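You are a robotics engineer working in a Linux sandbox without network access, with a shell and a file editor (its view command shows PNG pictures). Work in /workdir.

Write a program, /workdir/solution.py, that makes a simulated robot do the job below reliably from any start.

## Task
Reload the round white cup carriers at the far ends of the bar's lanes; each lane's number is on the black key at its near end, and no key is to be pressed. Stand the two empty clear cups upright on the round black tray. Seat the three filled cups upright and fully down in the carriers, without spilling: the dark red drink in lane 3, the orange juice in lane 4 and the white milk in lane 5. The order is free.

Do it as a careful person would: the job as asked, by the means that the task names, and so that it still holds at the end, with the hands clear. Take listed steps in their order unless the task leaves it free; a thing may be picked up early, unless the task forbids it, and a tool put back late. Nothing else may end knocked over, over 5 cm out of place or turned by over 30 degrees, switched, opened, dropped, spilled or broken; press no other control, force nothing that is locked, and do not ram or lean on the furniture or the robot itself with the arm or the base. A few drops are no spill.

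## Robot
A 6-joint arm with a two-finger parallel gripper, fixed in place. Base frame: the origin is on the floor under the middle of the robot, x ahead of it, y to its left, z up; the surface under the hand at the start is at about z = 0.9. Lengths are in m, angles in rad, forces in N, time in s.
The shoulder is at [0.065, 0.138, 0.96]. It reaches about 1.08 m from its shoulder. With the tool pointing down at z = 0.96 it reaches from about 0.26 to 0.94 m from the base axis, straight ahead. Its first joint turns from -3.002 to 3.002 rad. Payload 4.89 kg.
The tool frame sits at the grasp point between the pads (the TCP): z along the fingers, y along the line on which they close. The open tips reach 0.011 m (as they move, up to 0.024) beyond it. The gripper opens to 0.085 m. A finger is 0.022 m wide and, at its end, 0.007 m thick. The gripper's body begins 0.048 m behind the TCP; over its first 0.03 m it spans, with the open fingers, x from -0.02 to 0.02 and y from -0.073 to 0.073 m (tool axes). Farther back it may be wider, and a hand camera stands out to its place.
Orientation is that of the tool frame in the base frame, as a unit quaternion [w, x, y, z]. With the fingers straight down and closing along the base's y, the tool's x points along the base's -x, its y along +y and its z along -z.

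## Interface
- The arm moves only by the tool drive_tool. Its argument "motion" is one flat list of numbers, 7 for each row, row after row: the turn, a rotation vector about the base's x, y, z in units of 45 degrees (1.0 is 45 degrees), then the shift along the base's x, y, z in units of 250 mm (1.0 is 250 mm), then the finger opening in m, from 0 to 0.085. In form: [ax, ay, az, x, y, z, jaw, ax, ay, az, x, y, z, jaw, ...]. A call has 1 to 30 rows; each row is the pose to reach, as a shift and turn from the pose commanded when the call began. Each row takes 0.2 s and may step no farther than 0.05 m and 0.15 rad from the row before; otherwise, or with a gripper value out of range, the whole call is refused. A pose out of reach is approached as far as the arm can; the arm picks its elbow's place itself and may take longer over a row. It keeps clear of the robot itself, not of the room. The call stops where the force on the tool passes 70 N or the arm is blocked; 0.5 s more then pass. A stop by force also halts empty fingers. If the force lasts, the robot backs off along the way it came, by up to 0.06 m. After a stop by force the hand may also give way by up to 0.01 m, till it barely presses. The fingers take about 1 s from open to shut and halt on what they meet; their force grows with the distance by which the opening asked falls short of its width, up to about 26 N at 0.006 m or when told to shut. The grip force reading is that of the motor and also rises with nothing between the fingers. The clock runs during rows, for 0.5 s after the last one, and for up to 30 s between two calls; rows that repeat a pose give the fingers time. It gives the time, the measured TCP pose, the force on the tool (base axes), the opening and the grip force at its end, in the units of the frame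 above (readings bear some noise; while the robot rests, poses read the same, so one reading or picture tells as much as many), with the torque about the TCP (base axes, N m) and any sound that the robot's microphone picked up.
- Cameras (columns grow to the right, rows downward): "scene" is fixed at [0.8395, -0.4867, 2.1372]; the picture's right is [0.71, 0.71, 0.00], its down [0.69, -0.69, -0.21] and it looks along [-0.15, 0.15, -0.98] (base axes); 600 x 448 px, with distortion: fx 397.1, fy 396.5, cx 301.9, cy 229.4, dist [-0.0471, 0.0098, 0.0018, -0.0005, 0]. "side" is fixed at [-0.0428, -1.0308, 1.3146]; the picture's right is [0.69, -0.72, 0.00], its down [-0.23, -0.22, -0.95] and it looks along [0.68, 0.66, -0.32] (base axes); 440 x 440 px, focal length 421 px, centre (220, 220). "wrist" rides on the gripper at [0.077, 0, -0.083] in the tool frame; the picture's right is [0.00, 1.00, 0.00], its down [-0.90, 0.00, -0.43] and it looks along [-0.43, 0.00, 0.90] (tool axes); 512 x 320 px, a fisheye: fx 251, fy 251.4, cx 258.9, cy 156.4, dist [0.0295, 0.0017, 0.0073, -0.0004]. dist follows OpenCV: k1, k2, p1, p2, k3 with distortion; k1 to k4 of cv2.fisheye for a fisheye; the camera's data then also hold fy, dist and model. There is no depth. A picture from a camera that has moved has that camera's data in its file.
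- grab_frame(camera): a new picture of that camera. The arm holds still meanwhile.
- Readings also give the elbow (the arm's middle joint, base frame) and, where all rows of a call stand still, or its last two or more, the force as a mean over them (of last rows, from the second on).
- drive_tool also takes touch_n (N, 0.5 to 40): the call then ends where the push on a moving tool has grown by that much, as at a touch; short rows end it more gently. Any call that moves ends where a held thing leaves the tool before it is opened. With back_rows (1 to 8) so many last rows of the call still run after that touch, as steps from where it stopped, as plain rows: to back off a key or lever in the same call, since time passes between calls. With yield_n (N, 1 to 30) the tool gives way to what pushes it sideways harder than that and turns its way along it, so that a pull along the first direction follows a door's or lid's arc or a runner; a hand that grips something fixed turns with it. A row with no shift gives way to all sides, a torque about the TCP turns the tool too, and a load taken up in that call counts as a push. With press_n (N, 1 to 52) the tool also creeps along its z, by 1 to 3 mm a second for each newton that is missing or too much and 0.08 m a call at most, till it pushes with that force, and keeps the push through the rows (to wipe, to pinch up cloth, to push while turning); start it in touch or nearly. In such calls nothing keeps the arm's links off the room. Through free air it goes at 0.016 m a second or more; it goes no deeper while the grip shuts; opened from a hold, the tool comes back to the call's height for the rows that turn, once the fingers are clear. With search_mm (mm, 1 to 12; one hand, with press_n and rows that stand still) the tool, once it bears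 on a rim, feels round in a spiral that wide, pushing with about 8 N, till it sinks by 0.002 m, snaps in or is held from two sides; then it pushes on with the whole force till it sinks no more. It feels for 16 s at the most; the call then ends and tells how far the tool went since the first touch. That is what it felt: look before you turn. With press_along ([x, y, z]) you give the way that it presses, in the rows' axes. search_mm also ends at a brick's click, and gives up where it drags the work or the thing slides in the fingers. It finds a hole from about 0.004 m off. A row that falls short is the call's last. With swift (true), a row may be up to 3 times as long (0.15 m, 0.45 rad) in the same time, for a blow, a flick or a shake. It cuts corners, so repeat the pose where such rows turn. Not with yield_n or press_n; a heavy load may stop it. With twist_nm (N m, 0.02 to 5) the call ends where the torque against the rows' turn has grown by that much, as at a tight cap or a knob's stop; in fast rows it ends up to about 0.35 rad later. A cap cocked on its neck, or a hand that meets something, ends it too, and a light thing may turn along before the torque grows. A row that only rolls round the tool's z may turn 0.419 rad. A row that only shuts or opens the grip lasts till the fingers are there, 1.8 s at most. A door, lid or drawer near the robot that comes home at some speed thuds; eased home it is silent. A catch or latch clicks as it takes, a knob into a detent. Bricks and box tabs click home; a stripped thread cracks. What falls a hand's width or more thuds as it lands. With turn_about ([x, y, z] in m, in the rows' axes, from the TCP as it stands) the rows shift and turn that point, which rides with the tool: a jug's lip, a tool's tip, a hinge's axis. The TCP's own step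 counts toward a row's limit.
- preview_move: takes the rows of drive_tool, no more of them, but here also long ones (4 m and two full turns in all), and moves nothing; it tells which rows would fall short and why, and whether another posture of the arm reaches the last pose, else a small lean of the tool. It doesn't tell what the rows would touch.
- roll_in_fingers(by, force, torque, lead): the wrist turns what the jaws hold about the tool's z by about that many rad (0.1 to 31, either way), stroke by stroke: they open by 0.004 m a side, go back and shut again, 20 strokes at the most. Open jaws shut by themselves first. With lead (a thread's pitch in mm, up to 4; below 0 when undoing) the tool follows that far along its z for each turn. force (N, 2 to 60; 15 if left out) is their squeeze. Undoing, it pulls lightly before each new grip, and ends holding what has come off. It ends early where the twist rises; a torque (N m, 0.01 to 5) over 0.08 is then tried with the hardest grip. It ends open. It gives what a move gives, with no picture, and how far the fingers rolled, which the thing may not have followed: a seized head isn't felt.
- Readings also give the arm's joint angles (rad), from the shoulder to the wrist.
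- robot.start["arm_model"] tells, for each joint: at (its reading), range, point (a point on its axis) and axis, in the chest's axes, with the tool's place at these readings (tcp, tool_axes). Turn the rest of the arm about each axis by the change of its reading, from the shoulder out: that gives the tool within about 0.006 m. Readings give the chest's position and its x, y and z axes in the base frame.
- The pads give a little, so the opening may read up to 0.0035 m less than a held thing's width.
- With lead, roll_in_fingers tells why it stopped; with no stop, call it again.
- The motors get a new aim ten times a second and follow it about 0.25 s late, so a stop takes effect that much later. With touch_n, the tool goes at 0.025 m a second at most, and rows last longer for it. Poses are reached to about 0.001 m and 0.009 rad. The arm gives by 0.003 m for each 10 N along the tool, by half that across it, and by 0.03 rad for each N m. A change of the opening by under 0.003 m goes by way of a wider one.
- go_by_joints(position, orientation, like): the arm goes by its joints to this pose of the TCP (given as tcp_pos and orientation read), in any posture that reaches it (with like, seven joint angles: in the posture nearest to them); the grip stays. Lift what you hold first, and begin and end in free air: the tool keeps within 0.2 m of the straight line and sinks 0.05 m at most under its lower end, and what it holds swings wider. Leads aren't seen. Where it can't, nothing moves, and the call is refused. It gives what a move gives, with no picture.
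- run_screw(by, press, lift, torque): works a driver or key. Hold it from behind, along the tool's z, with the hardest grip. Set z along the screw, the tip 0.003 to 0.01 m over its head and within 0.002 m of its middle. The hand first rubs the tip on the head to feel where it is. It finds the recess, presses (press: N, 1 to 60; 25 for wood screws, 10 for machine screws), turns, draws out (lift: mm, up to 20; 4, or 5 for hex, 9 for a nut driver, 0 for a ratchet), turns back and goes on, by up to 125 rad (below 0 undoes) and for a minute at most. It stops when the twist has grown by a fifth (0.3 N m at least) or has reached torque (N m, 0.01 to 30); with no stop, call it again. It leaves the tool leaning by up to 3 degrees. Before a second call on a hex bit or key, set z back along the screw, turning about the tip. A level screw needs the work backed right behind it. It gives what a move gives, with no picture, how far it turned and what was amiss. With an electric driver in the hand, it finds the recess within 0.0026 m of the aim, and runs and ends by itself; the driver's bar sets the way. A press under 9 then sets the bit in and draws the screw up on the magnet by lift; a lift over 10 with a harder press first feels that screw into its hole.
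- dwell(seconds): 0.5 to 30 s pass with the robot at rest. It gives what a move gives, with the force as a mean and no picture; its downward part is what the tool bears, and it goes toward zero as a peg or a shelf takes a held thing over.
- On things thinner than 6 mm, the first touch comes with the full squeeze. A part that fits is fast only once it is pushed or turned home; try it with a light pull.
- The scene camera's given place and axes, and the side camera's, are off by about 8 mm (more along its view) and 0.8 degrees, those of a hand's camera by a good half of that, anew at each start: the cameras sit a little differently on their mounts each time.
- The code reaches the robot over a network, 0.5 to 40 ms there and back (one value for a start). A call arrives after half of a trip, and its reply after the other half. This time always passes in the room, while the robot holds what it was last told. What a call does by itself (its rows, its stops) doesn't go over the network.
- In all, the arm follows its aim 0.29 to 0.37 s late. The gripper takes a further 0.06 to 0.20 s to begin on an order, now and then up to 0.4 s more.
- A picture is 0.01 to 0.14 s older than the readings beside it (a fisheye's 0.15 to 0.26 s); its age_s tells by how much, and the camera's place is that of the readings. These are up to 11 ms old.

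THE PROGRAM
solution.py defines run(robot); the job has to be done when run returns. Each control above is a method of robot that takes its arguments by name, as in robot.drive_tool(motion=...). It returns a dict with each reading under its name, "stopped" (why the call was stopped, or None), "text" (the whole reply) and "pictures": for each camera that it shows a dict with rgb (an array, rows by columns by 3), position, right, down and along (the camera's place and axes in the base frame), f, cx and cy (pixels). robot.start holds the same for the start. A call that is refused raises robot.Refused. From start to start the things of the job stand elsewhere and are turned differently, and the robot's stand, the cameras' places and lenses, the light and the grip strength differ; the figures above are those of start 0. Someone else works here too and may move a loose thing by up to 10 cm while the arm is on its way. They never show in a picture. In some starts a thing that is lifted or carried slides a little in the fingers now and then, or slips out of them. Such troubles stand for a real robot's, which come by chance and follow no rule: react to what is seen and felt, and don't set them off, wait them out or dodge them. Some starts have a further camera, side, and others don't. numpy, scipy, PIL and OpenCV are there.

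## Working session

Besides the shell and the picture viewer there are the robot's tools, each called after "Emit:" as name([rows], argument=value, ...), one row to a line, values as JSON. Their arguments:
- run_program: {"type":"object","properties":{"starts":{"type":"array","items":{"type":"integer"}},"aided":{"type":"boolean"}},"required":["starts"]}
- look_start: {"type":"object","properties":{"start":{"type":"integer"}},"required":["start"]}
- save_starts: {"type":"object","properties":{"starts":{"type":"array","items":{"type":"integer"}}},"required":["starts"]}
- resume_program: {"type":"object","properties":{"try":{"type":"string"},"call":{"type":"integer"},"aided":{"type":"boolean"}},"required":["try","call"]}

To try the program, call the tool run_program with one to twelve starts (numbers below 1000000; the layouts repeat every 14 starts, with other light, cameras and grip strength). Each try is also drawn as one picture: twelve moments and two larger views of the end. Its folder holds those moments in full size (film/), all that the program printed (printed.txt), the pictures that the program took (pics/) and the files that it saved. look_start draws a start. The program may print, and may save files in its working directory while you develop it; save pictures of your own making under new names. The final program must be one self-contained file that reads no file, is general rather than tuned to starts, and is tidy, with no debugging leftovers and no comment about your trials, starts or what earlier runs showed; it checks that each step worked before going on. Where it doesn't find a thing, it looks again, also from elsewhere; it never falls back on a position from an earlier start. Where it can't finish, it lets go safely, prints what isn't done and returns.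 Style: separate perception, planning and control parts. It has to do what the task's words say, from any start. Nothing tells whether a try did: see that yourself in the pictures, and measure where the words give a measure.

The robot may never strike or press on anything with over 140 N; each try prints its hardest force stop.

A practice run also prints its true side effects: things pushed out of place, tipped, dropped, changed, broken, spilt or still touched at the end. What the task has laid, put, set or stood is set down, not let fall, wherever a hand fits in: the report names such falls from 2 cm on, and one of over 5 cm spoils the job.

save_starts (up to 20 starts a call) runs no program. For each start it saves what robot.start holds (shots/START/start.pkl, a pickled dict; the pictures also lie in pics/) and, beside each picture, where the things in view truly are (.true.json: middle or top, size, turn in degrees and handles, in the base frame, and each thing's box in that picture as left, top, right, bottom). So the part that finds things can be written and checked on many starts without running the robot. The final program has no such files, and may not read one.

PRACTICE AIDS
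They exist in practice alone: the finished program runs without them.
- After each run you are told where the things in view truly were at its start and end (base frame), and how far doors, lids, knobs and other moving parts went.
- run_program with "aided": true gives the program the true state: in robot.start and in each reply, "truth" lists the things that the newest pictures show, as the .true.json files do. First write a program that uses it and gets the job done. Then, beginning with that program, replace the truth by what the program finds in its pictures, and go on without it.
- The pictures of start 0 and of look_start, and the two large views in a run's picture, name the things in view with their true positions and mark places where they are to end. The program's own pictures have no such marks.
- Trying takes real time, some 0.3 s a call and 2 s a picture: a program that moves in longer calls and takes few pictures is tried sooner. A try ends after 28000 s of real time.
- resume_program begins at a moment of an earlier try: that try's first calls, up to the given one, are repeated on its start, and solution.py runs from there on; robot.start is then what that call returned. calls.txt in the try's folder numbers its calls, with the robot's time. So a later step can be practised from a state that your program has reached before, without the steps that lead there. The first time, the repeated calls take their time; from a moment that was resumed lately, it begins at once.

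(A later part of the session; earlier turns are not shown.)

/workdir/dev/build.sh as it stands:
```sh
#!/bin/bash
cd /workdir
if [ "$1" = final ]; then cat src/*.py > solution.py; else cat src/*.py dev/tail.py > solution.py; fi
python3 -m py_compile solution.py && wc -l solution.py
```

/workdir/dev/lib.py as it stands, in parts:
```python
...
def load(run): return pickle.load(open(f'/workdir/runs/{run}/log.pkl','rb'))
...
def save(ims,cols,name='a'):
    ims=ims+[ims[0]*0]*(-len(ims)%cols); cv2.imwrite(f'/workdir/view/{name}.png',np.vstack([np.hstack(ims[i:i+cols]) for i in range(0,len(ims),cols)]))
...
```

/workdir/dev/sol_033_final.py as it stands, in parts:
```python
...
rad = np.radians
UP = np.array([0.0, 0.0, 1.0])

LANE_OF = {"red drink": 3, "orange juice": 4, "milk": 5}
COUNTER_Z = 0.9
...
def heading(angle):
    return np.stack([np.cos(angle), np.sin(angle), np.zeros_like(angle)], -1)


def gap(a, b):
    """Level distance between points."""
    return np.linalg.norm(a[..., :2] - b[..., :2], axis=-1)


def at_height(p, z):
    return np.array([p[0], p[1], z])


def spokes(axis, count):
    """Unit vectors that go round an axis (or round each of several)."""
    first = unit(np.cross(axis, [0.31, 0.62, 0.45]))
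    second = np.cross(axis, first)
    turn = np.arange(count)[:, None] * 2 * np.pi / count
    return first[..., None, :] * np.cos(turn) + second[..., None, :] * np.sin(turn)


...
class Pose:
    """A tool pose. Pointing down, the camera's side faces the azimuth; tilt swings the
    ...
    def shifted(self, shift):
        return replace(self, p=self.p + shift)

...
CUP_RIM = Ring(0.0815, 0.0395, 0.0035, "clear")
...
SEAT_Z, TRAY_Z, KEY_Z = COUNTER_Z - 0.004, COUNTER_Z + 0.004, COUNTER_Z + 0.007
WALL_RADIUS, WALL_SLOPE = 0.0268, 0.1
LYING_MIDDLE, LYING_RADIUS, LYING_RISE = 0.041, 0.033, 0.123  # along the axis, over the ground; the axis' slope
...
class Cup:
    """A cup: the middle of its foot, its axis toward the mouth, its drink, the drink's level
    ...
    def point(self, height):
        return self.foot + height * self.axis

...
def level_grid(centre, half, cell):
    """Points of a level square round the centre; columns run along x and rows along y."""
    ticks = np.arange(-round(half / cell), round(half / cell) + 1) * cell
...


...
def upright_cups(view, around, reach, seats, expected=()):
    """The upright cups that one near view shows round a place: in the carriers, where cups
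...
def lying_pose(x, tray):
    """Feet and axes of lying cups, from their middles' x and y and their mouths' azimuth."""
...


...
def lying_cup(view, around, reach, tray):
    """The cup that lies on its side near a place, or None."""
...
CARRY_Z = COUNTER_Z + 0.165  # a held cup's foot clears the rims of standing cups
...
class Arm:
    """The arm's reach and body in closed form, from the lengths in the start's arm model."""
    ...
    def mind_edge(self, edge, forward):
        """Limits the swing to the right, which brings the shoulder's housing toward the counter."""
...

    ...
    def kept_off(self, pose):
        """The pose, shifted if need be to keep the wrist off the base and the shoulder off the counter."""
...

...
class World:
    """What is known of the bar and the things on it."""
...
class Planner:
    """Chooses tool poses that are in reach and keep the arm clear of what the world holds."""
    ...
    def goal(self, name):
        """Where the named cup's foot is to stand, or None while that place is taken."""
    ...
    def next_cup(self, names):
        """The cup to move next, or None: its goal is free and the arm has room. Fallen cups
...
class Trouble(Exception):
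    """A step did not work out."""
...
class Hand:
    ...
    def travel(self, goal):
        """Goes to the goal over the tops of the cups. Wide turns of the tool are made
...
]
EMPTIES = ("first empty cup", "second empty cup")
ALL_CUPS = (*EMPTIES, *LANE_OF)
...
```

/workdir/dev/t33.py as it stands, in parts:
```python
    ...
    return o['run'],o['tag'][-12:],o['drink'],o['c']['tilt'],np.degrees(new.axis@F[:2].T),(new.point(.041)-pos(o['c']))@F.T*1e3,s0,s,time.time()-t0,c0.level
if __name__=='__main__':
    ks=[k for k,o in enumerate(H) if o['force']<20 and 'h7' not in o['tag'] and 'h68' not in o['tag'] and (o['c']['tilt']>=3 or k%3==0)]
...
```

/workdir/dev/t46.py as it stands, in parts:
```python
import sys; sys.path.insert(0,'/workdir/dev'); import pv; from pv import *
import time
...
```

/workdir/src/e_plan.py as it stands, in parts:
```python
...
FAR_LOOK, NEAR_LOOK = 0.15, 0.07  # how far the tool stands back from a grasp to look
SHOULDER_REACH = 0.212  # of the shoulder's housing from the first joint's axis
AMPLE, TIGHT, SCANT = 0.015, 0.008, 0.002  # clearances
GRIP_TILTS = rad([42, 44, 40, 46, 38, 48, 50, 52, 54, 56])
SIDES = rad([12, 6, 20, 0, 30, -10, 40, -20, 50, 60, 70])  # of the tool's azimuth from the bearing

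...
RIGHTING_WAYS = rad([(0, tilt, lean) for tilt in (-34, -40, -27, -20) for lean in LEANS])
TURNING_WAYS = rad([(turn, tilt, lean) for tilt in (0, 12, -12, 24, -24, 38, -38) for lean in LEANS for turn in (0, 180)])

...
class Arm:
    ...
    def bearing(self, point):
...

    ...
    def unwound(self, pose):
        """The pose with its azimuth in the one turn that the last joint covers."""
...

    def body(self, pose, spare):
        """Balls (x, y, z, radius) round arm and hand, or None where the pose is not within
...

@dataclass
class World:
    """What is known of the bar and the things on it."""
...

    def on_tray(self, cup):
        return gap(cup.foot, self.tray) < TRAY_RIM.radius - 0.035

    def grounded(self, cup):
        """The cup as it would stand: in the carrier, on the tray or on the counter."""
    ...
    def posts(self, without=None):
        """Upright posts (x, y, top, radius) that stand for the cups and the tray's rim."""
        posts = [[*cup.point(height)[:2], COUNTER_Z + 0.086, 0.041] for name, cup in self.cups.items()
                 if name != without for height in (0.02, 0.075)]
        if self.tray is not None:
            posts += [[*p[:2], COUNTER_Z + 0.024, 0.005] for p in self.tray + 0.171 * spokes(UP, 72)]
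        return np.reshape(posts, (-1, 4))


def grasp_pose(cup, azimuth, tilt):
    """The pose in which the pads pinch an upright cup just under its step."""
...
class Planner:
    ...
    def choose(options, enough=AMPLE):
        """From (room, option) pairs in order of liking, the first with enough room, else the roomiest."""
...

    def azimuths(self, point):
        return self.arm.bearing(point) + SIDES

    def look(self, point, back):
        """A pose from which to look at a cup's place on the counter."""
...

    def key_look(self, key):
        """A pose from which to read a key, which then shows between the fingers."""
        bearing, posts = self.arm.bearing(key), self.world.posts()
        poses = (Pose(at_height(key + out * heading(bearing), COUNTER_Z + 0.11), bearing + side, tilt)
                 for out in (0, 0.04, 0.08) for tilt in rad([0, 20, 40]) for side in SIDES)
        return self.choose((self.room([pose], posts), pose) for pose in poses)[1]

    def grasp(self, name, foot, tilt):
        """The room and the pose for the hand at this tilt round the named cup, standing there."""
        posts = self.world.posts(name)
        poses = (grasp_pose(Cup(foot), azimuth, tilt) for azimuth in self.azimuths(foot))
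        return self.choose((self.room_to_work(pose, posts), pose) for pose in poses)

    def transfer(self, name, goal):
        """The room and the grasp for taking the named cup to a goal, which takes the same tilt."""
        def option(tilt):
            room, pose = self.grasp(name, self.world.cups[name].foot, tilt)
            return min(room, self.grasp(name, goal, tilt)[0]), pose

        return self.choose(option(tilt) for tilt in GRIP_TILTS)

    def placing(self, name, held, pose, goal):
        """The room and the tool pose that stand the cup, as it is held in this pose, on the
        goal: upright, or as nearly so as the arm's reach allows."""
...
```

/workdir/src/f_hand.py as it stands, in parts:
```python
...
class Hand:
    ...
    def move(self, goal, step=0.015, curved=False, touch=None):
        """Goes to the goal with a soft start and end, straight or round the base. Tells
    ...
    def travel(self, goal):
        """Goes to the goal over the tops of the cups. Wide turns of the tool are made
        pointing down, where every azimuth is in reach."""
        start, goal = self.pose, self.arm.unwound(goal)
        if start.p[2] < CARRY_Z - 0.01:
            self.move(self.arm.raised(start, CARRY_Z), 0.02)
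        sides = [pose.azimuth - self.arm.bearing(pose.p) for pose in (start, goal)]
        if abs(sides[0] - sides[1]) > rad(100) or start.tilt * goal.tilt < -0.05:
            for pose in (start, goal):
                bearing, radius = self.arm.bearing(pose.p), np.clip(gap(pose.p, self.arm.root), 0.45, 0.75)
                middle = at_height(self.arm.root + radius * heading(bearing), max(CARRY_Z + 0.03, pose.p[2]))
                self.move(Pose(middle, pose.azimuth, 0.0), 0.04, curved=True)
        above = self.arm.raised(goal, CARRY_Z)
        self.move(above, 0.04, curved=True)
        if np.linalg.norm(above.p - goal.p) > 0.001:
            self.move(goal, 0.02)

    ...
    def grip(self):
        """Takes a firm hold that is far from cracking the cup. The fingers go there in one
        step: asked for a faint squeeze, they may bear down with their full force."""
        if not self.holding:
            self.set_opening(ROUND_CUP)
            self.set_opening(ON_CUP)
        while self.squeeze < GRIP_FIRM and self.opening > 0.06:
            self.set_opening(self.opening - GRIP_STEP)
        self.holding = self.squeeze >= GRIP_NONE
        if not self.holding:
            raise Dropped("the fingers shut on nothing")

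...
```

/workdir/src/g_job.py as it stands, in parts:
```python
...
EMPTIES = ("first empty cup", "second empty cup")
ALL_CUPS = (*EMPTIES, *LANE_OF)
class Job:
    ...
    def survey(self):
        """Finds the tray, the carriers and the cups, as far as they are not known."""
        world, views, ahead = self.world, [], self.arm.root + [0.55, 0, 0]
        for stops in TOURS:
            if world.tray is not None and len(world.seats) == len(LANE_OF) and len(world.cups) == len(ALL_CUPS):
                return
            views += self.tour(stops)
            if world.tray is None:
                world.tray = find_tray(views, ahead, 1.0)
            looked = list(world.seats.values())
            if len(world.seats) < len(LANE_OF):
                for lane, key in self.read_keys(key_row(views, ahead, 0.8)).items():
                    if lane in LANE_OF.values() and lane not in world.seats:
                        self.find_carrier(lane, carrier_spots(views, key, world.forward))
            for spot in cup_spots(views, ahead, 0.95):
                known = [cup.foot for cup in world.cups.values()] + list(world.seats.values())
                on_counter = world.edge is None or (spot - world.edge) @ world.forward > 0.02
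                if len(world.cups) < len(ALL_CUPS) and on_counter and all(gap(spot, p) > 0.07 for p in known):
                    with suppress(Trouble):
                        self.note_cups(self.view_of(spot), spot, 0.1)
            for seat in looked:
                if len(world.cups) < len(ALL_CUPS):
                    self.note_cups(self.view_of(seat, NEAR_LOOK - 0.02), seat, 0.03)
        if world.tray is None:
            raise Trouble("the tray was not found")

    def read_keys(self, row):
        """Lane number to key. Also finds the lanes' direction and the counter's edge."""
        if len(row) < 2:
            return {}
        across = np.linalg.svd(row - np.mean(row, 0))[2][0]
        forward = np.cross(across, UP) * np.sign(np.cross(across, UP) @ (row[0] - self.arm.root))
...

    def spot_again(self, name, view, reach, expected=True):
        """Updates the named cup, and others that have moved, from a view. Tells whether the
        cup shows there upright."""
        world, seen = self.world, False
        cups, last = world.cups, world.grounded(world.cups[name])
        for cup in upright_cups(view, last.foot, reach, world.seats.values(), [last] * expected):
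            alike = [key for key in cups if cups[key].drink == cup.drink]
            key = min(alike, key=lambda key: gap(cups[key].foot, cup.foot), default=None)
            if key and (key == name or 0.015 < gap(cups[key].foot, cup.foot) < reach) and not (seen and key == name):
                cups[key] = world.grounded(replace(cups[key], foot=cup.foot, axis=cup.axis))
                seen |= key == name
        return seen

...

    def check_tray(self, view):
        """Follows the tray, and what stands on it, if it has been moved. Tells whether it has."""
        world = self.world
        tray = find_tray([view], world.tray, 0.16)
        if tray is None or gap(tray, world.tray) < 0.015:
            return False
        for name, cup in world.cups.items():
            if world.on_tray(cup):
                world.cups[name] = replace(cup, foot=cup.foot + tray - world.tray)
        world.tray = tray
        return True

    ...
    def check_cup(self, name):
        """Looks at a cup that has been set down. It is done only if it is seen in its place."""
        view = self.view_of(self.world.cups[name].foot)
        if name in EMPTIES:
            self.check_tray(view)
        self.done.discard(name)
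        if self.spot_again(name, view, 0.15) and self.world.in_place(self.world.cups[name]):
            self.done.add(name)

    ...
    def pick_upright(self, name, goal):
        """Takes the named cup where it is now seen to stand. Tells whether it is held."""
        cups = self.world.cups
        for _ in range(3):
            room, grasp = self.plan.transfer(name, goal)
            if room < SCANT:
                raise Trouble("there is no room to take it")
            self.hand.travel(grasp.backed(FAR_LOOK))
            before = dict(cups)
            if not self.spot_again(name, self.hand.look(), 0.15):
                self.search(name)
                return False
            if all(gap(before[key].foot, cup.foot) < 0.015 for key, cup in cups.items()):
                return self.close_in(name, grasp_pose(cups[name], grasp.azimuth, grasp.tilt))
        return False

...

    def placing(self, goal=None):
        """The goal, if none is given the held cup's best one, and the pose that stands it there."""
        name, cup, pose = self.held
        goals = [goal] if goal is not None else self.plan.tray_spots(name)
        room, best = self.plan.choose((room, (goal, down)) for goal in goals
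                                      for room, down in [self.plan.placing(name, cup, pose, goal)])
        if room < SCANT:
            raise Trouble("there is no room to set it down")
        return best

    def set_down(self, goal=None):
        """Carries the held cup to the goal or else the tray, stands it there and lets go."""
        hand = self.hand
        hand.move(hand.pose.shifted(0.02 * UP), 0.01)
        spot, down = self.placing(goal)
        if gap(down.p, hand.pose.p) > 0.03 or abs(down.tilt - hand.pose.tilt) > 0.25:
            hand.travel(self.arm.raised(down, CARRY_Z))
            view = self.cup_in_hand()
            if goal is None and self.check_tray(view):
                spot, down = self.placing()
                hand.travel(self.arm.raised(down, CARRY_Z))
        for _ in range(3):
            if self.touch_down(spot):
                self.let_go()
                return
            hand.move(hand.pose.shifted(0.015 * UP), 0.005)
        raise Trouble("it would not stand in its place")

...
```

```bash
cd /workdir; cp -r src dev/src_033; python3 - <<'E'
import re
p='src/g_job.py'; s=open(p).read()
a=s.index('    def spot_again('); b=s.index('    def check_tray(')
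s=s[:a]+'''    def spot_again(self, name, view, expected=True):
        """Updates the named cup, and others that have moved, from a view. Tells whether the
        cup shows there upright."""
        world, seen = self.world, False
        cups, last = world.cups, world.grounded(world.cups[name])
        for cup in upright_cups(view, last.foot, SIGHT, world.seats.values(), [last] * expected):
            alike = [key for key in cups if cups[key].drink == cup.drink]
            key = min(alike, key=lambda key: gap(cups[key].foot, cup.foot), default=None)
            if key and (key == name or 0.015 < gap(cups[key].foot, cup.foot) < SIGHT) and not (seen and key == name):
                cups[key] = world.grounded(replace(cups[key], foot=cup.foot, axis=cup.axis))
                seen |= key == name
        return seen

    def search(self, name):
        """Looks for a cup that is not where it was, first there and then ever farther off.
        One that is not found is forgotten, so that a new survey looks for it."""
        cups, last = self.world.cups, self.world.cups[name]
        for place in self.plan.search_places(last.point(LYING_MIDDLE)):
            pose = self.plan.look(place, FAR_LOOK + 0.03)
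            if pose is None:
                continue
            self.hand.travel(pose)
            view = self.hand.look()
            lying = None if last.drink else lying_cup(view, place, SIGHT, self.world.tray)
            apart = lying and all(gap(lying.foot, cup.foot) > 0.03 for key, cup in cups.items() if key != name)
            cups[name] = lying if apart else replace(last, foot=place, axis=UP)
            if apart or self.spot_again(name, view, expected=False):
                return
        del cups[name]
        raise Trouble("it was not found again")

'''+s[b:]
s=s.replace('self.spot_again(name, view, 0.15)','self.spot_again(name, view)').replace('self.spot_again(name, self.hand.look(), 0.15)','self.spot_again(name, self.hand.look())')
s=s.replace('''            raise Trouble("the tray was not found")
''','''            raise Trouble("the tray was not found")
        for name in EMPTIES:
            if name not in world.cups:
                world.cups[name] = Cup(world.tray)
                with suppress(Trouble):
                    self.search(name)
''')
open(p,'w').write(s)
p='src/e_plan.py'; s=open(p).read()
s=s.replace('''SHOULDER_REACH =''','''SIGHT = 0.15  # how far round its aim one look tells of cups
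SHOULDER_REACH =''')
s=s.replace('''    def key_look(self, key):''','''    def search_places(self, around):
        """Places to look at for a lost cup: this one, then the counter in reach, nearest first."""
        places = level_grid(at_height(around, COUNTER_Z), 1.2, SIGHT).reshape(-1, 3)
        places = sorted(places, key=lambda place: gap(place, around))
        return places[:1] + [place for place in places[1:] if self.world.on_counter(place)
                             and 0.3 < gap(place, self.arm.root) < 1.08 and rad(-75) < self.arm.bearing(place) < rad(40)]

    def key_look(self, key):''')
s=s.replace('''    def on_tray(self, cup):''','''    def on_counter(self, point):
        return self.edge is None or (point - self.edge) @ self.forward > 0.02

    def on_tray(self, cup):''')
open(p,'w').write(s)
p='src/g_job.py'; s=open(p).read()
s=s.replace('''                on_counter = world.edge is None or (spot - world.edge) @ world.forward > 0.02
                if len(world.cups) < len(ALL_CUPS) and on_counter and all''','''                if len(world.cups) < len(ALL_CUPS) and world.on_counter(spot) and all''')
open(p,'w').write(s)
E
grep -n "spot_again\|SIGHT" src/*.py | cut -c1-140; ls shots | head -30 | tr '\n' ' '; ls shots/0; python3 -c "
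import json,glob
print(open(glob.glob('/workdir/shots/0/**/*scene*.true.json',recursive=True)[0]).read()[:600])"
```

```text
src/e_plan.py:8:SIGHT = 0.15  # how far round its aim one look tells of cups
src/e_plan.py:195:        places = level_grid(at_height(around, COUNTER_Z), 1.2, SIGHT).reshape(-1, 3)
src/g_job.py:111:    def spot_again(self, name, view, expected=True):
src/g_job.py:116:        for cup in upright_cups(view, last.foot, SIGHT, world.seats.values(), [last] * expected):
src/g_job.py:119:            if key and (key == name or 0.015 < gap(cups[key].foot, cup.foot) < SIGHT) and not (seen and key == name):
src/g_job.py:134:            lying = None if last.drink else lying_cup(view, place, SIGHT, self.world.tray)
src/g_job.py:137:            if apart or self.spot_again(name, view, expected=False):
src/g_job.py:174:        if self.spot_again(name, view) and self.world.in_place(self.world.cups[name]):
src/g_job.py:220:            if not self.spot_again(name, self.hand.look()):
0 1 10 11 12 13 14 15 16 17 18 19 2 3 4 5 6 7 8 9 pics
start.pkl
{"time_s": 0.0, "things": [{"name": "plastic cup", "centre": [1.005, 0.12, 0.937], "size": [0.077, 0.075, 0.082], "yaw": -90.0, "tilt": 0, "foot_top_z": [0.895, 0.978], "box": [465, 197, 497, 225]}, {"name": "round tray", "centre": [0.431, -0.535, 0.912], "size": [0.35, 0.35, 0.024], "yaw": 89.0, "tilt": 0, "foot_top_z": [0.9, 0.924], "box": [151, 180, 261, 288]}, {"name": "plastic cup", "centre": [1.012, -0.15, 0.937], "size": [0.077, 0.075, 0.082], "yaw": -90.0, "tilt": 0, "foot_top_z": [0.895, 0.978], "box": [412, 260, 443, 288]}, {"name": "cup of red drink", "centre": [0.711, -0.558, 0.941
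```

```bash
cd /workdir; cat > dev/t47.py <<'E'
import sys; sys.path.insert(0,'/workdir/dev'); import pv; from pv import *
import pickle,collections
def layout(k):
    st=pickle.load(open(f'/workdir/shots/{k}/start.pkl','rb')); T={}
    for f in glob.glob(f'/workdir/shots/{k}/**/*.true.json',recursive=True):
        for t in json.load(open(f))['things']: T[(t['name'],tuple(t.get('centre',t.get('top'))))]=1
    P=lambda n:[np.array(p) for m,p in T if m==n]
    arm=Arm(st); w=World(); w.forward=np.array([1.,0,0])
    s5=P('fifth lane cup seat')[0]; w.edge=s5+[-0.712,0,0]; arm.mind_edge(w.edge,w.forward)
    w.seats={5:s5,4:s5+[-.007,.27,0],3:s5+[-.017,.526,0]}; w.tray=at_height(P('round tray')[0],TRAY_Z)
    fl=sorted([p for p in P('plastic cup') if p[2]>.939],key=lambda p:-p[1])
    cups={'red drink':Cup(w.seats[3],drink='red drink',level=.06),'milk':Cup(at_height(fl[0],.9),drink='milk',level=.06),'orange juice':Cup(at_height(fl[1],.9),drink='orange juice',level=.06),'second empty cup':Cup(w.seats[4])}
    return arm,w,cups
def clear(c,cups,w):
    pts=[(c.point(h),r) for h,r in((0.005,.027),(.04,.031),(.078,.037))]
    if any(gap(p,o.foot)<r+.031 for p,r in pts for o in cups.values()): return False
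    return all(abs(gap(p,w.tray)-.172)>r for p,r in pts)
if __name__=='__main__':
  rng=np.random.default_rng(1); res=collections.Counter(); mode=sys.argv[1]
  for k in range(14):
    arm,w,cups=layout(k); plan=Planner(arm,w); n=0
    while n<int(sys.argv[2]):
        if mode=='near':
            o=cups[rng.choice(['milk','orange juice'])].foot; p=o+rng.uniform(.06,.095)*heading(rng.uniform(0,6.3))
        else: p=np.array([rng.uniform(.55,1.12),w.seats[5][1]-rng.uniform(.14,.55),0])
        c=Cup(*lying_pose(np.array([p[0],p[1],rng.uniform(0,6.3)]),w.tray))
        if not clear(c,cups,w): continue
        n+=1; w.cups=dict(cups,**{'first empty cup':c}); left=[x for x in w.cups if x!='red drink']
        while name:=plan.next_cup(left):
            w.cups[name]=replace(w.cups[name],foot=plan.goal(name),axis=UP); left.remove(name)
        r=round(float(gap(p,arm.root)//.05*.05),2)
        res[r,'ok' if not left else 'empty' if left==['first empty cup'] else 'jam']+=1
  for r in sorted({r for r,_ in res}): print(r,{k:res[r,k] for k in('ok','empty','jam')})
E
(time python3 dev/t47.py near 8) > /tmp/near.txt 2>&1 & (time python3 dev/t47.py any 10) > /tmp/any.txt 2>&1; wait; grep -v '^$\|user\|sys' /tmp/near.txt /tmp/any.txt | cut -d: -f2-
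```

```text
0.7 {'ok': 1, 'empty': 0, 'jam': 0}
0.75 {'ok': 0, 'empty': 0, 'jam': 2}
0.8 {'ok': 3, 'empty': 0, 'jam': 4}
0.85 {'ok': 10, 'empty': 0, 'jam': 8}
0.9 {'ok': 14, 'empty': 0, 'jam': 15}
0.95 {'ok': 17, 'empty': 0, 'jam': 8}
1.0 {'ok': 5, 'empty': 6, 'jam': 5}
1.05 {'ok': 0, 'empty': 13, 'jam': 0}
1.1 {'ok': 0, 'empty': 1, 'jam': 0}
real	0m43.615s
0.55 {'ok': 4, 'empty': 0, 'jam': 0}
0.6 {'ok': 2, 'empty': 0, 'jam': 0}
0.65 {'ok': 8, 'empty': 0, 'jam': 0}
0.7 {'ok': 8, 'empty': 0, 'jam': 0}
0.75 {'ok': 13, 'empty': 0, 'jam': 0}
0.8 {'ok': 16, 'empty': 0, 'jam': 0}
0.85 {'ok': 18, 'empty': 0, 'jam': 0}
0.9 {'ok': 4, 'empty': 0, 'jam': 0}
0.95 {'ok': 11, 'empty': 1, 'jam': 1}
1.0 {'ok': 5, 'empty': 7, 'jam': 0}
1.05 {'ok': 1, 'empty': 11, 'jam': 0}
1.1 {'ok': 0, 'empty': 14, 'jam': 0}
1.15 {'ok': 0, 'empty': 11, 'jam': 0}
1.2 {'ok': 0, 'empty': 5, 'jam': 0}
real	0m22.519s
```

```bash
cd /workdir; python3 - <<'E'
p='src/e_plan.py'; s=open(p).read()
a=s.index('        posts = [[*cup.point(height)[:2], COUNTER_Z + 0.086'); b=s.index('        if self.tray is not None:\n            posts +=')
s=s[:a]+'''        posts = [post for name, cup in self.cups.items() if name != without for post in cup_posts(cup)]
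'''+s[b:]
s=s.replace('''@dataclass
class World:''','''def cup_posts(cup):
    """Wide posts round a standing cup, or thin ones all over a fallen cup's wall and rim."""
    if not cup.lying:
        return [[*cup.point(height)[:2], COUNTER_Z + 0.086, 0.041] for height in (0.02, 0.075)]
    rings = [(height, WALL_RADIUS + WALL_SLOPE * height) for height in np.linspace(0, 0.07, 6)]
    return [[*point + 0.003 * UP, 0.003] for height, radius in [*rings, (CUP_RIM.height, CUP_RIM.radius)]
            for point in cup.point(height) + radius * spokes(cup.axis, 16)]


@dataclass
class World:''')
open(p,'w').write(s)
E
python3 dev/t47.py near 8 > /tmp/near.txt 2>&1 &
sed -i 's/SIDES = rad(\[12, 6, 20, 0, 30, -10, 40, -20, 50, 60, 70\])/SIDES = rad([12, 6, 20, 0, 30, -10, 40, -20, 50, 60, 70])/' src/e_plan.py; wait; cat /tmp/near.txt
sed -i 's/SIDES = rad(\[12, 6, 20, 0, 30, -10, 40, -20, 50, 60, 70\])/SIDES = rad([12, 6, 20, 0, 30, -10, 40, -20, 50, 60, 70, -30, -40, -50])/; s/for tilt in (0, 12, -12, 24, -24, 38, -38) for lean/for tilt in (0, 12, -12, 24, -24, 38, -38, 50, 62) for lean/' src/e_plan.py
(time python3 dev/t47.py near 8) > /tmp/near.txt 2>&1 & (time python3 dev/t47.py any 10) > /tmp/any.txt 2>&1; wait; grep -v '^$\|user\|sys' /tmp/near.txt /tmp/any.txt | cut -d: -f2-
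```

```text
0.7 {'ok': 1, 'empty': 0, 'jam': 0}
0.75 {'ok': 2, 'empty': 0, 'jam': 0}
0.8 {'ok': 7, 'empty': 0, 'jam': 0}
0.85 {'ok': 18, 'empty': 0, 'jam': 0}
0.9 {'ok': 27, 'empty': 0, 'jam': 2}
0.95 {'ok': 23, 'empty': 0, 'jam': 2}
1.0 {'ok': 8, 'empty': 6, 'jam': 2}
1.05 {'ok': 0, 'empty': 13, 'jam': 0}
1.1 {'ok': 0, 'empty': 1, 'jam': 0}
0.7 {'ok': 1, 'empty': 0, 'jam': 0}
0.75 {'ok': 2, 'empty': 0, 'jam': 0}
0.8 {'ok': 7, 'empty': 0, 'jam': 0}
0.85 {'ok': 18, 'empty': 0, 'jam': 0}
0.9 {'ok': 29, 'empty': 0, 'jam': 0}
0.95 {'ok': 25, 'empty': 0, 'jam': 0}
1.0 {'ok': 8, 'empty': 6, 'jam': 2}
1.05 {'ok': 1, 'empty': 12, 'jam': 0}
1.1 {'ok': 0, 'empty': 1, 'jam': 0}
real	1m1.296s
0.55 {'ok': 4, 'empty': 0, 'jam': 0}
0.6 {'ok': 2, 'empty': 0, 'jam': 0}
0.65 {'ok': 8, 'empty': 0, 'jam': 0}
0.7 {'ok': 8, 'empty': 0, 'jam': 0}
0.75 {'ok': 13, 'empty': 0, 'jam': 0}
0.8 {'ok': 16, 'empty': 0, 'jam': 0}
0.85 {'ok': 18, 'empty': 0, 'jam': 0}
0.9 {'ok': 4, 'empty': 0, 'jam': 0}
0.95 {'ok': 12, 'empty': 1, 'jam': 0}
1.0 {'ok': 8, 'empty': 4, 'jam': 0}
1.05 {'ok': 2, 'empty': 10, 'jam': 0}
1.1 {'ok': 0, 'empty': 14, 'jam': 0}
1.15 {'ok': 0, 'empty': 11, 'jam': 0}
1.2 {'ok': 0, 'empty': 5, 'jam': 0}
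real	0m27.749s
```

```bash
cd /workdir; sed -i 's/for tilt in (0, 12, -12, 24, -24, 38, -38, 50, 62) for lean/for tilt in (0, 12, -12, 24, -24, 38, -38) for lean/' src/e_plan.py; cat > dev/t48.py <<'E'
import sys; sys.path.insert(0,'/workdir/dev'); from t47 import *
arm,w,cups=layout(4); print(arm.roll_limit,arm.offset,arm.root)
for p in ([.55,-.28,.9],[.75,-.4,.9],[.94,-.41,.9],[1.0,.2,.9],[.45,-.5,.9]):
    p=np.array(p); out=[]
    for s in sorted(SIDES):
        po=grasp_pose(Cup(p),arm.bearing(p)+s,rad(42))
        out.append('%d:%s'%(round(np.degrees(s)),'-' if arm.body(po,.012) is None else round(np.degrees(arm.unwound(po).azimuth-arm.bearing(p)))))
    print(p,out)
E
python3 dev/t48.py
```

```text
3.01433 0.13403375193481962 [ 6.000e-02 -1.200e-05  9.601e-01]
[ 0.55 -0.28  0.9 ] ['-50:310', '-40:320', '-30:330', '-20:-', '-10:-', '0:0', '6:6', '12:12', '20:20', '30:30', '40:40', '50:50', '60:60', '70:70']
[ 0.75 -0.4   0.9 ] ['-50:310', '-40:320', '-30:330', '-20:340', '-10:-', '0:0', '6:6', '12:12', '20:20', '30:30', '40:40', '50:50', '60:60', '70:70']
[ 0.94 -0.41  0.9 ] ['-50:310', '-40:320', '-30:330', '-20:340', '-10:-', '0:-', '6:6', '12:12', '20:20', '30:30', '40:40', '50:50', '60:-', '70:-']
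[1.  0.2 0.9] ['-50:310', '-40:320', '-30:330', '-20:340', '-10:-', '0:-', '6:6', '12:12', '20:20', '30:30', '40:40', '50:50', '60:60', '70:-']
[ 0.45 -0.5   0.9 ] ['-50:310', '-40:320', '-30:330', '-20:340', '-10:-', '0:0', '6:6', '12:12', '20:20', '30:30', '40:40', '50:50', '60:60', '70:70']
```

```bash
cd /workdir; cat > dev/t49.py <<'E'
import sys; sys.path.insert(0,'/workdir/dev'); from t47 import *
arm,w,cups=layout(4); print(np.degrees(arm.least_swing),arm.upper,arm.fore,arm.hand,arm.link)
for r in (.45,.5,.55,.6,.65):
  for tilt in (0,30,42,50,56,65):
    bad=[];low=9
    for s in range(5,330,5):
        po=Pose(at_height(arm.root+r*heading(rad(-10)),CARRY_Z+.03),rad(-10+s),rad(tilt)); b=arm.body(arm.kept_off(po).shifted(.006*heading(rad(-10))),.005)
        if b is None: bad.append(s)
        else: low=min(low,(b[7:35,2]-b[7:35,3]).min())
    print(r,tilt,(bad[0],bad[-1],len(bad)) if bad else 'ok','%.2f'%low,end=' | ')
  print()
rng=np.random.default_rng(0)
def seg(p,a,b):
    t=np.clip((p-a)[:,:2]@(b-a)[:2]/gap(a,b)**2,0,1); return gap(p,a+t[:,None]*(b-a))
for sig,out in((.06,.02),(.1,.05)):
 for lo in (0,.35):
  R=[]
  for sag in (0,.5,1,1.5):
    F=[]
    for k in range(14):
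        arm,w,cups=layout(k)
        for lane in (4,5):
            a,b=w.seats[lane],w.tray; t=rng.uniform(lo,1,4000)
            be=arm.bearing(a)+t*(arm.bearing(b)-arm.bearing(a)); ra=gap(a,arm.root)+t*(gap(b,arm.root)-gap(a,arm.root))
            arc=arm.root+ra[:,None]*heading(be); line=a+t[:,None]*(b-a); p=arc+sag*(line-arc)
            q=p+out*heading(be+.2)+sig*rng.normal(size=p.shape)
            g=np.zeros(len(t),bool)
            for l in (3,4,5):
                s=w.seats[l]; key=s+[-.62,-.08*{5:1,4:.75,3:.4}[l],0]
                for u in(0,.33,.66,1): g|=(seg(p+u*(q-p),key,s)<.035)|(gap(p+u*(q-p),s+[.03,0,0])<.08) if u else False
            F.append([g.mean(),(~g&(gap(q,arm.root)>1.01)).mean()])
    R.append(np.mean(F,0))
  print(sig,lo,[f'{g:.2f}+{o:.2f}={g+o:.2f}' for g,o in R])
E
python3 dev/t49.py
```

```text
-180.0 0.42504666863592133 0.39202295512046104 0.24203033000121318 0.10003680400437606
0.45 0 ok 1.29 | 0.45 30 ok 1.20 | 0.45 42 ok 1.15 | 0.45 50 ok 1.12 | 0.45 56 ok 1.09 | 0.45 65 (5, 25, 5) 1.05 | 
0.5 0 ok 1.29 | 0.5 30 ok 1.20 | 0.5 42 ok 1.15 | 0.5 50 ok 1.12 | 0.5 56 ok 1.09 | 0.5 65 ok 1.05 | 
0.55 0 ok 1.29 | 0.55 30 ok 1.20 | 0.55 42 ok 1.15 | 0.55 50 ok 1.12 | 0.55 56 ok 1.09 | 0.55 65 ok 1.05 | 
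0.6 0 ok 1.29 | 0.6 30 ok 1.20 | 0.6 42 ok 1.15 | 0.6 50 ok 1.12 | 0.6 56 (165, 190, 6) 1.09 | 0.6 65 (150, 205, 12) 1.04 | 
0.65 0 ok 1.29 | 0.65 30 ok 1.20 | 0.65 42 (155, 200, 10) 1.15 | 0.65 50 (140, 215, 16) 1.12 | 0.65 56 (135, 220, 18) 1.09 | 0.65 65 (130, 225, 20) 1.04 | 
0.06 0 ['0.17+0.04=0.20', '0.19+0.01=0.20', '0.22+0.00=0.22', '0.26+0.00=0.26']
0.06 0.35 ['0.03+0.02=0.05', '0.06+0.01=0.07', '0.10+0.00=0.10', '0.13+0.00=0.13']
0.1 0 ['0.20+0.12=0.32', '0.23+0.07=0.30', '0.26+0.04=0.30', '0.30+0.02=0.32']
0.1 0.35 ['0.05+0.10=0.14', '0.08+0.05=0.13', '0.12+0.02=0.14', '0.16+0.01=0.17']
```

```bash
cd /workdir; python3 - <<'E'
p='src/e_plan.py'; s=open(p).read()
s=s.replace('''SIDES = rad([12, 6, 20, 0, 30, -10, 40, -20, 50, 60, 70, -30, -40, -50])  # of the tool's azimuth from the bearing
''','''SIDES = rad([12, 6, 20, 0, 30, 40, 50, 60, 70])  # of the tool's azimuth from the bearing
FAR_SIDES = rad([-25, -35, -45, -55])  # beyond the last joint's stop: nearly a full turn from the others
''')
s=s.replace('''    def azimuths(self, point):
        return self.arm.bearing(point) + SIDES
''','''    def azimuths(self, point, sides=SIDES):
        return self.arm.bearing(point) + sides
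''')
s=s.replace('''    def grasp(self, name, foot, tilt):''','''    def grasp(self, name, foot, tilt, sides=SIDES):''')
s=s.replace('''for azimuth in self.azimuths(foot))''','''for azimuth in self.azimuths(foot, sides))''')
a=s.index('    def transfer('); b=s.index('    def placing(')
s=s[:a]+'''    def transfer(self, name, goal):
        """The room and the grasp for taking the named cup to a goal, which takes the same
        tilt. It is taken from a far side only where the others are cramped."""
        def option(tilt, sides):
            room, pose = self.grasp(name, self.world.cups[name].foot, tilt, sides)
            return min(room, self.grasp(name, goal, tilt)[0]), pose

        return self.choose((self.choose(option(tilt, sides) for tilt in GRIP_TILTS) for sides in (SIDES, FAR_SIDES)), TIGHT / 2, cap=False)

'''+s[b:]
s=s.replace('''        return self.choose((self.choose(option(tilt, sides) for tilt in GRIP_TILTS) for sides in (SIDES, FAR_SIDES)), TIGHT / 2, cap=False)
''','''        room, pose = self.choose(option(tilt, SIDES) for tilt in GRIP_TILTS)
        if room < 2 * SCANT:
            return self.choose([(room, pose), self.choose((option(tilt, FAR_SIDES) for tilt in GRIP_TILTS), TIGHT)])
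        return room, pose
''')
open(p,'w').write(s)
p='src/f_hand.py'; s=open(p).read()
s=s.replace('''        """Goes to the goal over the tops of the cups. Wide turns of the tool are made
        pointing down, where every azimuth is in reach."""''','''        """Goes to the goal over the tops of the cups. Wide turns of the tool are made where every
        azimuth is in reach: pointing down or, with a cup to keep upright, nearer the base."""''')
s=s.replace('''            for pose in (start, goal):
                bearing, radius = self.arm.bearing(pose.p), np.clip(gap(pose.p, self.arm.root), 0.45, 0.75)
                middle = at_height(self.arm.root + radius * heading(bearing), max(CARRY_Z + 0.03, pose.p[2]))
                self.move(Pose(middle, pose.azimuth, 0.0), 0.04, curved=True)
''','''            upright = self.holding and min(start.tilt, goal.tilt) > rad(15)
            for pose in (start, goal):
                radius = np.clip(gap(pose.p, self.arm.root), 0.45, 0.55 if upright else 0.75)
                middle = at_height(self.arm.root + radius * heading(self.arm.bearing(pose.p)), max(CARRY_Z + 0.03, pose.p[2]))
                self.move(Pose(middle, pose.azimuth, pose.tilt if upright else 0.0), 0.04, curved=True)
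''')
s=s.replace('''        """Takes a firm hold that is far from cracking the cup. The fingers go there in one
        step: asked for a faint squeeze, they may bear down with their full force."""''','''        """Takes a firm hold that is far from cracking the cup, closing on it in one step."""''')
open(p,'w').write(s)
p='src/g_job.py'; s=open(p).read()
s=s.replace('''        if gap(down.p, hand.pose.p) > 0.03 or abs(down.tilt - hand.pose.tilt) > 0.25:
''','''        turns = down.tilt - hand.pose.tilt, self.arm.unwound(down).azimuth - hand.pose.azimuth
        if gap(down.p, hand.pose.p) > 0.03 or np.abs(turns).max() > 0.25:
''')
open(p,'w').write(s)
E
cat > dev/t50.py <<'E'
import sys; sys.path.insert(0,'/workdir/dev'); from t47 import *
import itertools
for k in range(14):
    arm,w,cups=layout(k); plan=Planner(arm,w)
    T=[t for f in glob.glob(f'/workdir/shots/{k}/**/*.true.json',recursive=True) for t in json.load(open(f))['things'] if t['name']=='cup of red drink']
    w.cups=dict(cups); w.cups['red drink']=Cup(at_height(T[0]['centre'],.9),drink='red drink',level=.06); w.cups['first empty cup']=Cup(w.seats[5]); left=list(w.cups); o=[]
    while name:=plan.next_cup(left):
        g=plan.goal(name); r,p=plan.transfer(name,g); o.append('%s %d %d/%d'%(name[:1],r*1e3,round(np.degrees(p.azimuth-arm.bearing(w.cups[name].foot))),round(np.degrees(p.tilt))))
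        w.cups[name]=replace(w.cups[name],foot=g,axis=UP); left.remove(name)
    print(k,o,left,len(plan.search_places(w.tray)))
E
(time python3 dev/t47.py near 8) > /tmp/near.txt 2>&1 & python3 dev/t50.py; wait; grep -v '^$\|user\|sys' /tmp/near.txt
```

```text
0 ['r 15 12/42', 's 15 12/42', 'o 15 12/42', 'f 15 12/42', 'm 15 12/42'] [] 44
1 ['r 15 12/42', 's 15 12/42', 'o 15 12/42', 'f 15 12/42', 'm 15 12/44'] [] 42
2 ['r 15 12/42', 's 15 12/42', 'o 15 12/42', 'f 15 12/42', 'm 15 12/42'] [] 41
3 ['r 15 12/46', 's 15 12/42', 'o 15 12/42', 'f 15 12/42', 'm 15 12/42'] [] 43
4 ['r 15 12/46', 's 15 12/42', 'o 15 20/42', 'f 15 12/42', 'm 15 12/42'] [] 48
5 ['s 15 12/42', 'o 15 12/42', 'f 15 12/42', 'm 15 12/42', 'r 15 12/46'] [] 43
6 ['r 15 12/46', 's 15 12/42', 'o 15 12/42', 'f 15 12/42', 'm 15 12/42'] [] 42
7 ['r 15 12/42', 's 15 12/42', 'o 15 12/42', 'f 15 12/42', 'm 15 12/42'] [] 47
8 ['r 15 12/42', 's 15 12/42', 'o 15 12/42', 'f 15 12/42', 'm 15 12/42'] [] 40
9 ['r 15 12/42', 's 15 12/42', 'o 15 12/42', 'f 15 12/42', 'm 15 12/42'] [] 46
10 ['r 15 12/46', 's 15 12/42', 'o 15 12/42', 'f 15 12/42', 'm 15 12/42'] [] 45
11 ['r 15 12/46', 's 15 12/42', 'o 15 12/42', 'f 15 12/42', 'm 15 12/42'] [] 42
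12 ['r 15 12/46', 's 15 12/42', 'o 15 12/42', 'f 15 12/42', 'm 15 12/42'] [] 42
13 ['r 15 12/46', 's 15 12/42', 'o 15 12/42', 'f 15 12/42', 'm 15 12/42'] [] 42
0.7 {'ok': 1, 'empty': 0, 'jam': 0}
0.75 {'ok': 2, 'empty': 0, 'jam': 0}
0.8 {'ok': 7, 'empty': 0, 'jam': 0}
0.85 {'ok': 18, 'empty': 0, 'jam': 0}
0.9 {'ok': 29, 'empty': 0, 'jam': 0}
0.95 {'ok': 25, 'empty': 0, 'jam': 0}
1.0 {'ok': 8, 'empty': 6, 'jam': 2}
1.05 {'ok': 0, 'empty': 13, 'jam': 0}
1.1 {'ok': 0, 'empty': 1, 'jam': 0}
real	0m52.945s
```

```bash
cd /workdir; bash dev/build.sh; python3 - <<'E'
s=open('solution.py').read()
s=s.replace('''        if room < 2 * SCANT:
            return self.choose([(room, pose), self.choose(''','''        if True:
            return self.choose([(min(room, 0.003), pose), self.choose(''')
open('solution.py','w').write(s)
E
grep -c "if True" solution.py
```

```text
1564 solution.py
1
```

Emit:
run_program(starts=[2,9], aided=true)

```text
start 2: the program ran to its end; ended at 1088 s after 389 calls; force stops 0; side effects: none; picture: runs/035_start2/film.png
truly, at the start (base frame, m): plastic cup middle [1.005, 0.12, 0.937], turned -90.0 degrees; round tray middle [0.45, -0.57, 0.912], turned -90.0 degrees; plastic cup middle [1.012, -0.15, 0.937], turned -90.0 degrees; cup of red drink middle [0.69, -0.445, 0.941], turned 104.0 degrees; third lane cup seat top [0.995, 0.376, 0.896], turned -90.0 degrees; plastic cup middle [0.748, -0.599, 0.941], turned 41.0 degrees; fourth lane cup seat top [1.005, 0.12, 0.896], turned -90.0 degrees; plastic cup middle [0.969, -0.48, 0.941], turned -46.0 degrees; fifth lane cup seat top [1.012, -0.15, 0.896], turned -90.0 degrees; fourth lane key middle [0.345, 0.055, 0.904], slid to -0.0 (shut 0.0, open 0.003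); third lane key middle [0.345, 0.339, 0.904], slid to -0.0 (shut 0.0, open 0.003)
truly, at the end (base frame, m): plastic cup middle [0.392, -0.604, 0.945], turned -123.0 degrees; round tray middle [0.45, -0.57, 0.912], turned -90.0 degrees; plastic cup middle [0.482, -0.509, 0.945], turned -96.0 degrees; cup of red drink middle [0.993, 0.376, 0.937], turned -162.0 degrees; third lane cup seat top [0.995, 0.376, 0.896], turned -90.0 degrees; plastic cup middle [0.748, -0.599, 0.941], turned 41.0 degrees; fourth lane cup seat top [1.005, 0.12, 0.896], turned -90.0 degrees; plastic cup middle [1.011, -0.15, 0.937], turned 10.0 degrees; fifth lane cup seat top [1.012, -0.15, 0.896], turned -90.0 degrees; fifth lane key middle [0.345, -0.235, 0.904], slid to -0.0 (shut 0.0, open 0.003)
truly, parts that move: fourth lane key slides from 0 (shut) to 3 (open) mm: -0 at the start, -0 to -0 on the way, -0 at the end; third lane key slides from 0 (shut) to 3 (open) mm: -0 at the start, -0 to -0 on the way, -0 at the end; second lane key slides from 0 (shut) to 3 (open) mm: -0 at the start, -0 to -0 on the way, -0 at the end; third cup carrier slides from 0 (shut) to 591 (open) mm: 0 at the start, 0 to 0 on the way, 0 at the end; fourth cup carrier slides from 0 (shut) to 599 (open) mm: 0 at the start, 0 to 0 on the way, 0 at the end; fifth cup carrier slides from 0 (shut) to 605 (open) mm: 0 at the start, 0 to 0 on the way, 0 at the end; fifth lane key slides from 0 (shut) to 3 (open) mm: -0 at the start, -0 to -0 on the way, -0 at the end; second cup carrier slides from 0 (shut) to 609 (open) mm: 0 at the start, 0 to 0 on the way, 0 at the end
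Not done: orange juice

start 9: the program ran to its end; ended at 797 s after 325 calls; force stops 0; side effects: none; picture: runs/035_start9/film.png
truly, at the start (base frame, m): plastic cup middle [0.955, 0.27, 0.937], turned -90.0 degrees; round tray middle [0.46, -0.226, 0.912], turned 176.0 degrees; plastic cup middle [0.962, 0.0, 0.937], turned -90.0 degrees; cup of red drink middle [0.809, -0.273, 0.941], turned 167.0 degrees; third lane cup seat top [0.945, 0.526, 0.896], turned -90.0 degrees; plastic cup middle [0.727, -0.442, 0.941], turned 170.0 degrees; fourth lane cup seat top [0.955, 0.27, 0.896], turned -90.0 degrees; plastic cup middle [0.937, -0.362, 0.941], turned 61.0 degrees; fifth lane cup seat top [0.962, 0.0, 0.896], turned -90.0 degrees; fourth lane key middle [0.295, 0.205, 0.904], slid to -0.0 (shut 0.0, open 0.003)
truly, at the end (base frame, m): plastic cup middle [0.487, -0.325, 0.945], turned -117.0 degrees; round tray middle [0.46, -0.226, 0.912], turned 176.0 degrees; plastic cup middle [0.55, -0.198, 0.945], turned -26.0 degrees; cup of red drink middle [0.944, 0.526, 0.937], turned -107.0 degrees; third lane cup seat top [0.945, 0.526, 0.896], turned -90.0 degrees; plastic cup middle [0.954, 0.27, 0.937], turned -105.0 degrees; fourth lane cup seat top [0.955, 0.27, 0.896], turned -90.0 degrees; plastic cup middle [0.962, 0.001, 0.937], turned 122.0 degrees; fifth lane cup seat top [0.962, 0.0, 0.896], turned -90.0 degrees; fifth lane key middle [0.295, -0.085, 0.904], slid to -0.0 (shut 0.0, open 0.003); bar power switch middle [0.258, -0.36, 0.756], turned to 90.0 degrees (shut 0.0, open 90.0)
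truly, parts that move: fourth lane key slides from 0 (shut) to 3 (open) mm: -0 at the start, -0 to -0 on the way, -0 at the end; third lane key slides from 0 (shut) to 3 (open) mm: -0 at the start, -0 to -0 on the way, -0 at the end; fourth cup carrier slides from 0 (shut) to 599 (open) mm: 0 at the start, 0 to 0 on the way, 0 at the end; third cup carrier slides from 0 (shut) to 591 (open) mm: 0 at the start, 0 to 0 on the way, 0 at the end; fifth cup carrier slides from 0 (shut) to 605 (open) mm: 0 at the start, 0 to 0 on the way, 0 at the end; fifth lane key slides from 0 (shut) to 3 (open) mm: -0 at the start, -0 to -0 on the way, -0 at the end; bar power switch turns from 0 (shut) to 90 (open) degrees: 90 at the start, 90 to 90 on the way, 90 at the end; second cup carrier slides from 0 (shut) to 609 (open) mm: 0 at the start, 0 to 0 on the way, 0 at the end
first empty cup: a cup slipped out of the fingers
first empty cup: a cup slipped out of the fingers
All cups are in place.
```

```bash
cd /workdir; d=runs/035_start2; grep -n "orange" $d/trace.txt | cut -c1-230 | head -30; awk '{print $3}' $d/moves.txt | cut -d/ -f1-2 | uniq -c | awk '$1>0{printf "%s:%s ",$2,$1}' | cut -c1-2500
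```

```text
14:100.2 15 note_cups [0.5] orange juice [ 0.7483 -0.5974  0.8995] lean 0.0@0 err [ 0.3  1.6 -0.5] true tilt 0
19:153.4 19 spot_again [0.4, 0.07, 0.69] orange juice [ 0.7482 -0.5966  0.8992] lean 0.0@0 err [ 0.2  2.4 -0.8] true tilt 0 | red drink [ 0.6903 -0.4444  0.8989] lean 0.0@0 err [ 0.3  0.6 -1.1] true tilt 0
43:393.7 44 spot_again [0.48] orange juice [ 0.7498 -0.5987  0.8966] lean 0.0@0 err [ 1.8  0.3 -3.4] true tilt 0
47:443.2 47 spot_again [0.53] orange juice [ 0.7527 -0.6017  0.8912] lean 0.0@0 err [ 4.7 -2.7 -8.8] true tilt 0
51:492.7 50 spot_again [0.51] orange juice [ 0.7532 -0.601   0.8909] lean 0.0@0 err [ 5.2 -2.  -9.1] true tilt 0
55:542.1 53 spot_again [0.44] orange juice [ 0.7504 -0.599   0.8957] lean 0.0@0 err [ 2.4 -0.  -4.3] true tilt 0
59:591.4 56 spot_again [0.44] orange juice [ 0.75   -0.5984  0.8964] lean 0.0@0 err [ 2.   0.6 -3.6] true tilt 0
63:640.8 59 spot_again [0.5] orange juice [ 0.7499 -0.5983  0.8968] lean 0.0@0 err [ 1.9  0.7 -3.2] true tilt 0
67:690.6 62 spot_again [0.52] orange juice [ 0.7506 -0.5987  0.8957] lean 0.0@0 err [ 2.6  0.3 -4.3] true tilt 0
71:739.9 65 spot_again [0.5] orange juice [ 0.7507 -0.5987  0.8948] lean 0.0@0 err [ 2.7  0.3 -5.2] true tilt 0
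75:789.5 68 spot_again [0.48] orange juice [ 0.7488 -0.5979  0.8984] lean 0.0@0 err [ 0.8  1.1 -1.6] true tilt 0
79:839.3 71 spot_again [0.46] orange juice [ 0.7496 -0.5986  0.8971] lean 0.0@0 err [ 1.6  0.4 -2.9] true tilt 0
survey/tour:9 survey/read_keys:8 survey/find_carrier:9 survey/view_of:4 check_goal/view_of:2 pick_upright/travel:5 pick_upright/search:5 check_goal/view_of:3 pick_upright/travel:5 pick_upright/close_in:4 set_down/move:1 set_down/travel:6 set_down/touch_down:4 set_down/let_go:3 check_goal/view_of:2 pick_upright/travel:5 pick_upright/close_in:5 set_down/move:1 set_down/travel:8 set_down/touch_down:4 set_down/let_go:3 check_goal/view_of:3 pick_upright/travel:5 pick_upright/search:5 check_goal/view_of:2 pick_upright/travel:5 pick_upright/search:5 check_goal/view_of:2 pick_upright/travel:5 pick_upright/search:5 check_goal/view_of:2 pick_upright/travel:5 pick_upright/search:5 check_goal/view_of:2 pick_upright/travel:5 pick_upright/search:5 check_goal/view_of:2 pick_upright/travel:5 pick_upright/search:5 check_goal/view_of:2 pick_upright/travel:5 pick_upright/search:5 check_goal/view_of:2 pick_upright/travel:5 pick_upright/search:5 check_goal/view_of:2 pick_upright/travel:5 pick_upright/search:5 check_goal/view_of:2 pick_upright/travel:5 pick_upright/search:5 check_goal/view_of:1 pick_upright/travel:6 pick_upright/close_in:5 set_down/move:1 set_down/travel:7 set_down/touch_down:4 set_down/let_go:3 check_goal/view_of:2 pick_upright/travel:6 pick_upright/close_in:4 set_down/move:1 set_down/travel:6 set_down/touch_down:4 set_down/let_go:3 check_cup/view_of:14 
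```

```bash
cd /workdir; d=runs/035_start2; sed -n '40,47p' $d/trace.txt | cut -c1-200; python3 - <<'E'
import pickle
from PIL import Image
st,L=pickle.load(open('runs/035_start2/log.pkl','rb'))
S=Image.new('RGB',(512*3,320))
for i,n in enumerate((17,42,43)): S.paste(Image.fromarray(L[n][2]['pictures']['wrist']['rgb']),(i*512,0)); print(L[n][0],L[n][3]['tcp_pos'])
S.save('view/a.png')
E
```

```text
352.3 42 fit_carrier check_goal [1.0032 0.1201 0.896 ] 0.81
352.3 42 check_goal [0.07] 
372.3 43 spot_again [0.42, 0.41] None [ 0.7509 -0.6013  0.8937] lean 0.0@0 err [ 2.9 -2.3 -6.3] true tilt 0
393.7 44 spot_again [0.48] orange juice [ 0.7498 -0.5987  0.8966] lean 0.0@0 err [ 1.8  0.3 -3.4] true tilt 0
401.7 45 fit_carrier check_goal [1.0032 0.1203 0.896 ] 0.81
401.7 45 check_goal [0.06] 
421.6 46 spot_again [0.41, 0.24] None [ 0.7513 -0.6017  0.8927] lean 0.0@0 err [ 3.3 -2.7 -7.3] true tilt 0
443.2 47 spot_again [0.53] orange juice [ 0.7527 -0.6017  0.8912] lean 0.0@0 err [ 4.7 -2.7 -8.8] true tilt 0
pick_upright [0.6407, -0.355, 1.0654]
pick_upright [0.7065, -0.5036, 1.0686]
pick_upright/search [0.6404, -0.5362, 1.0925]
```

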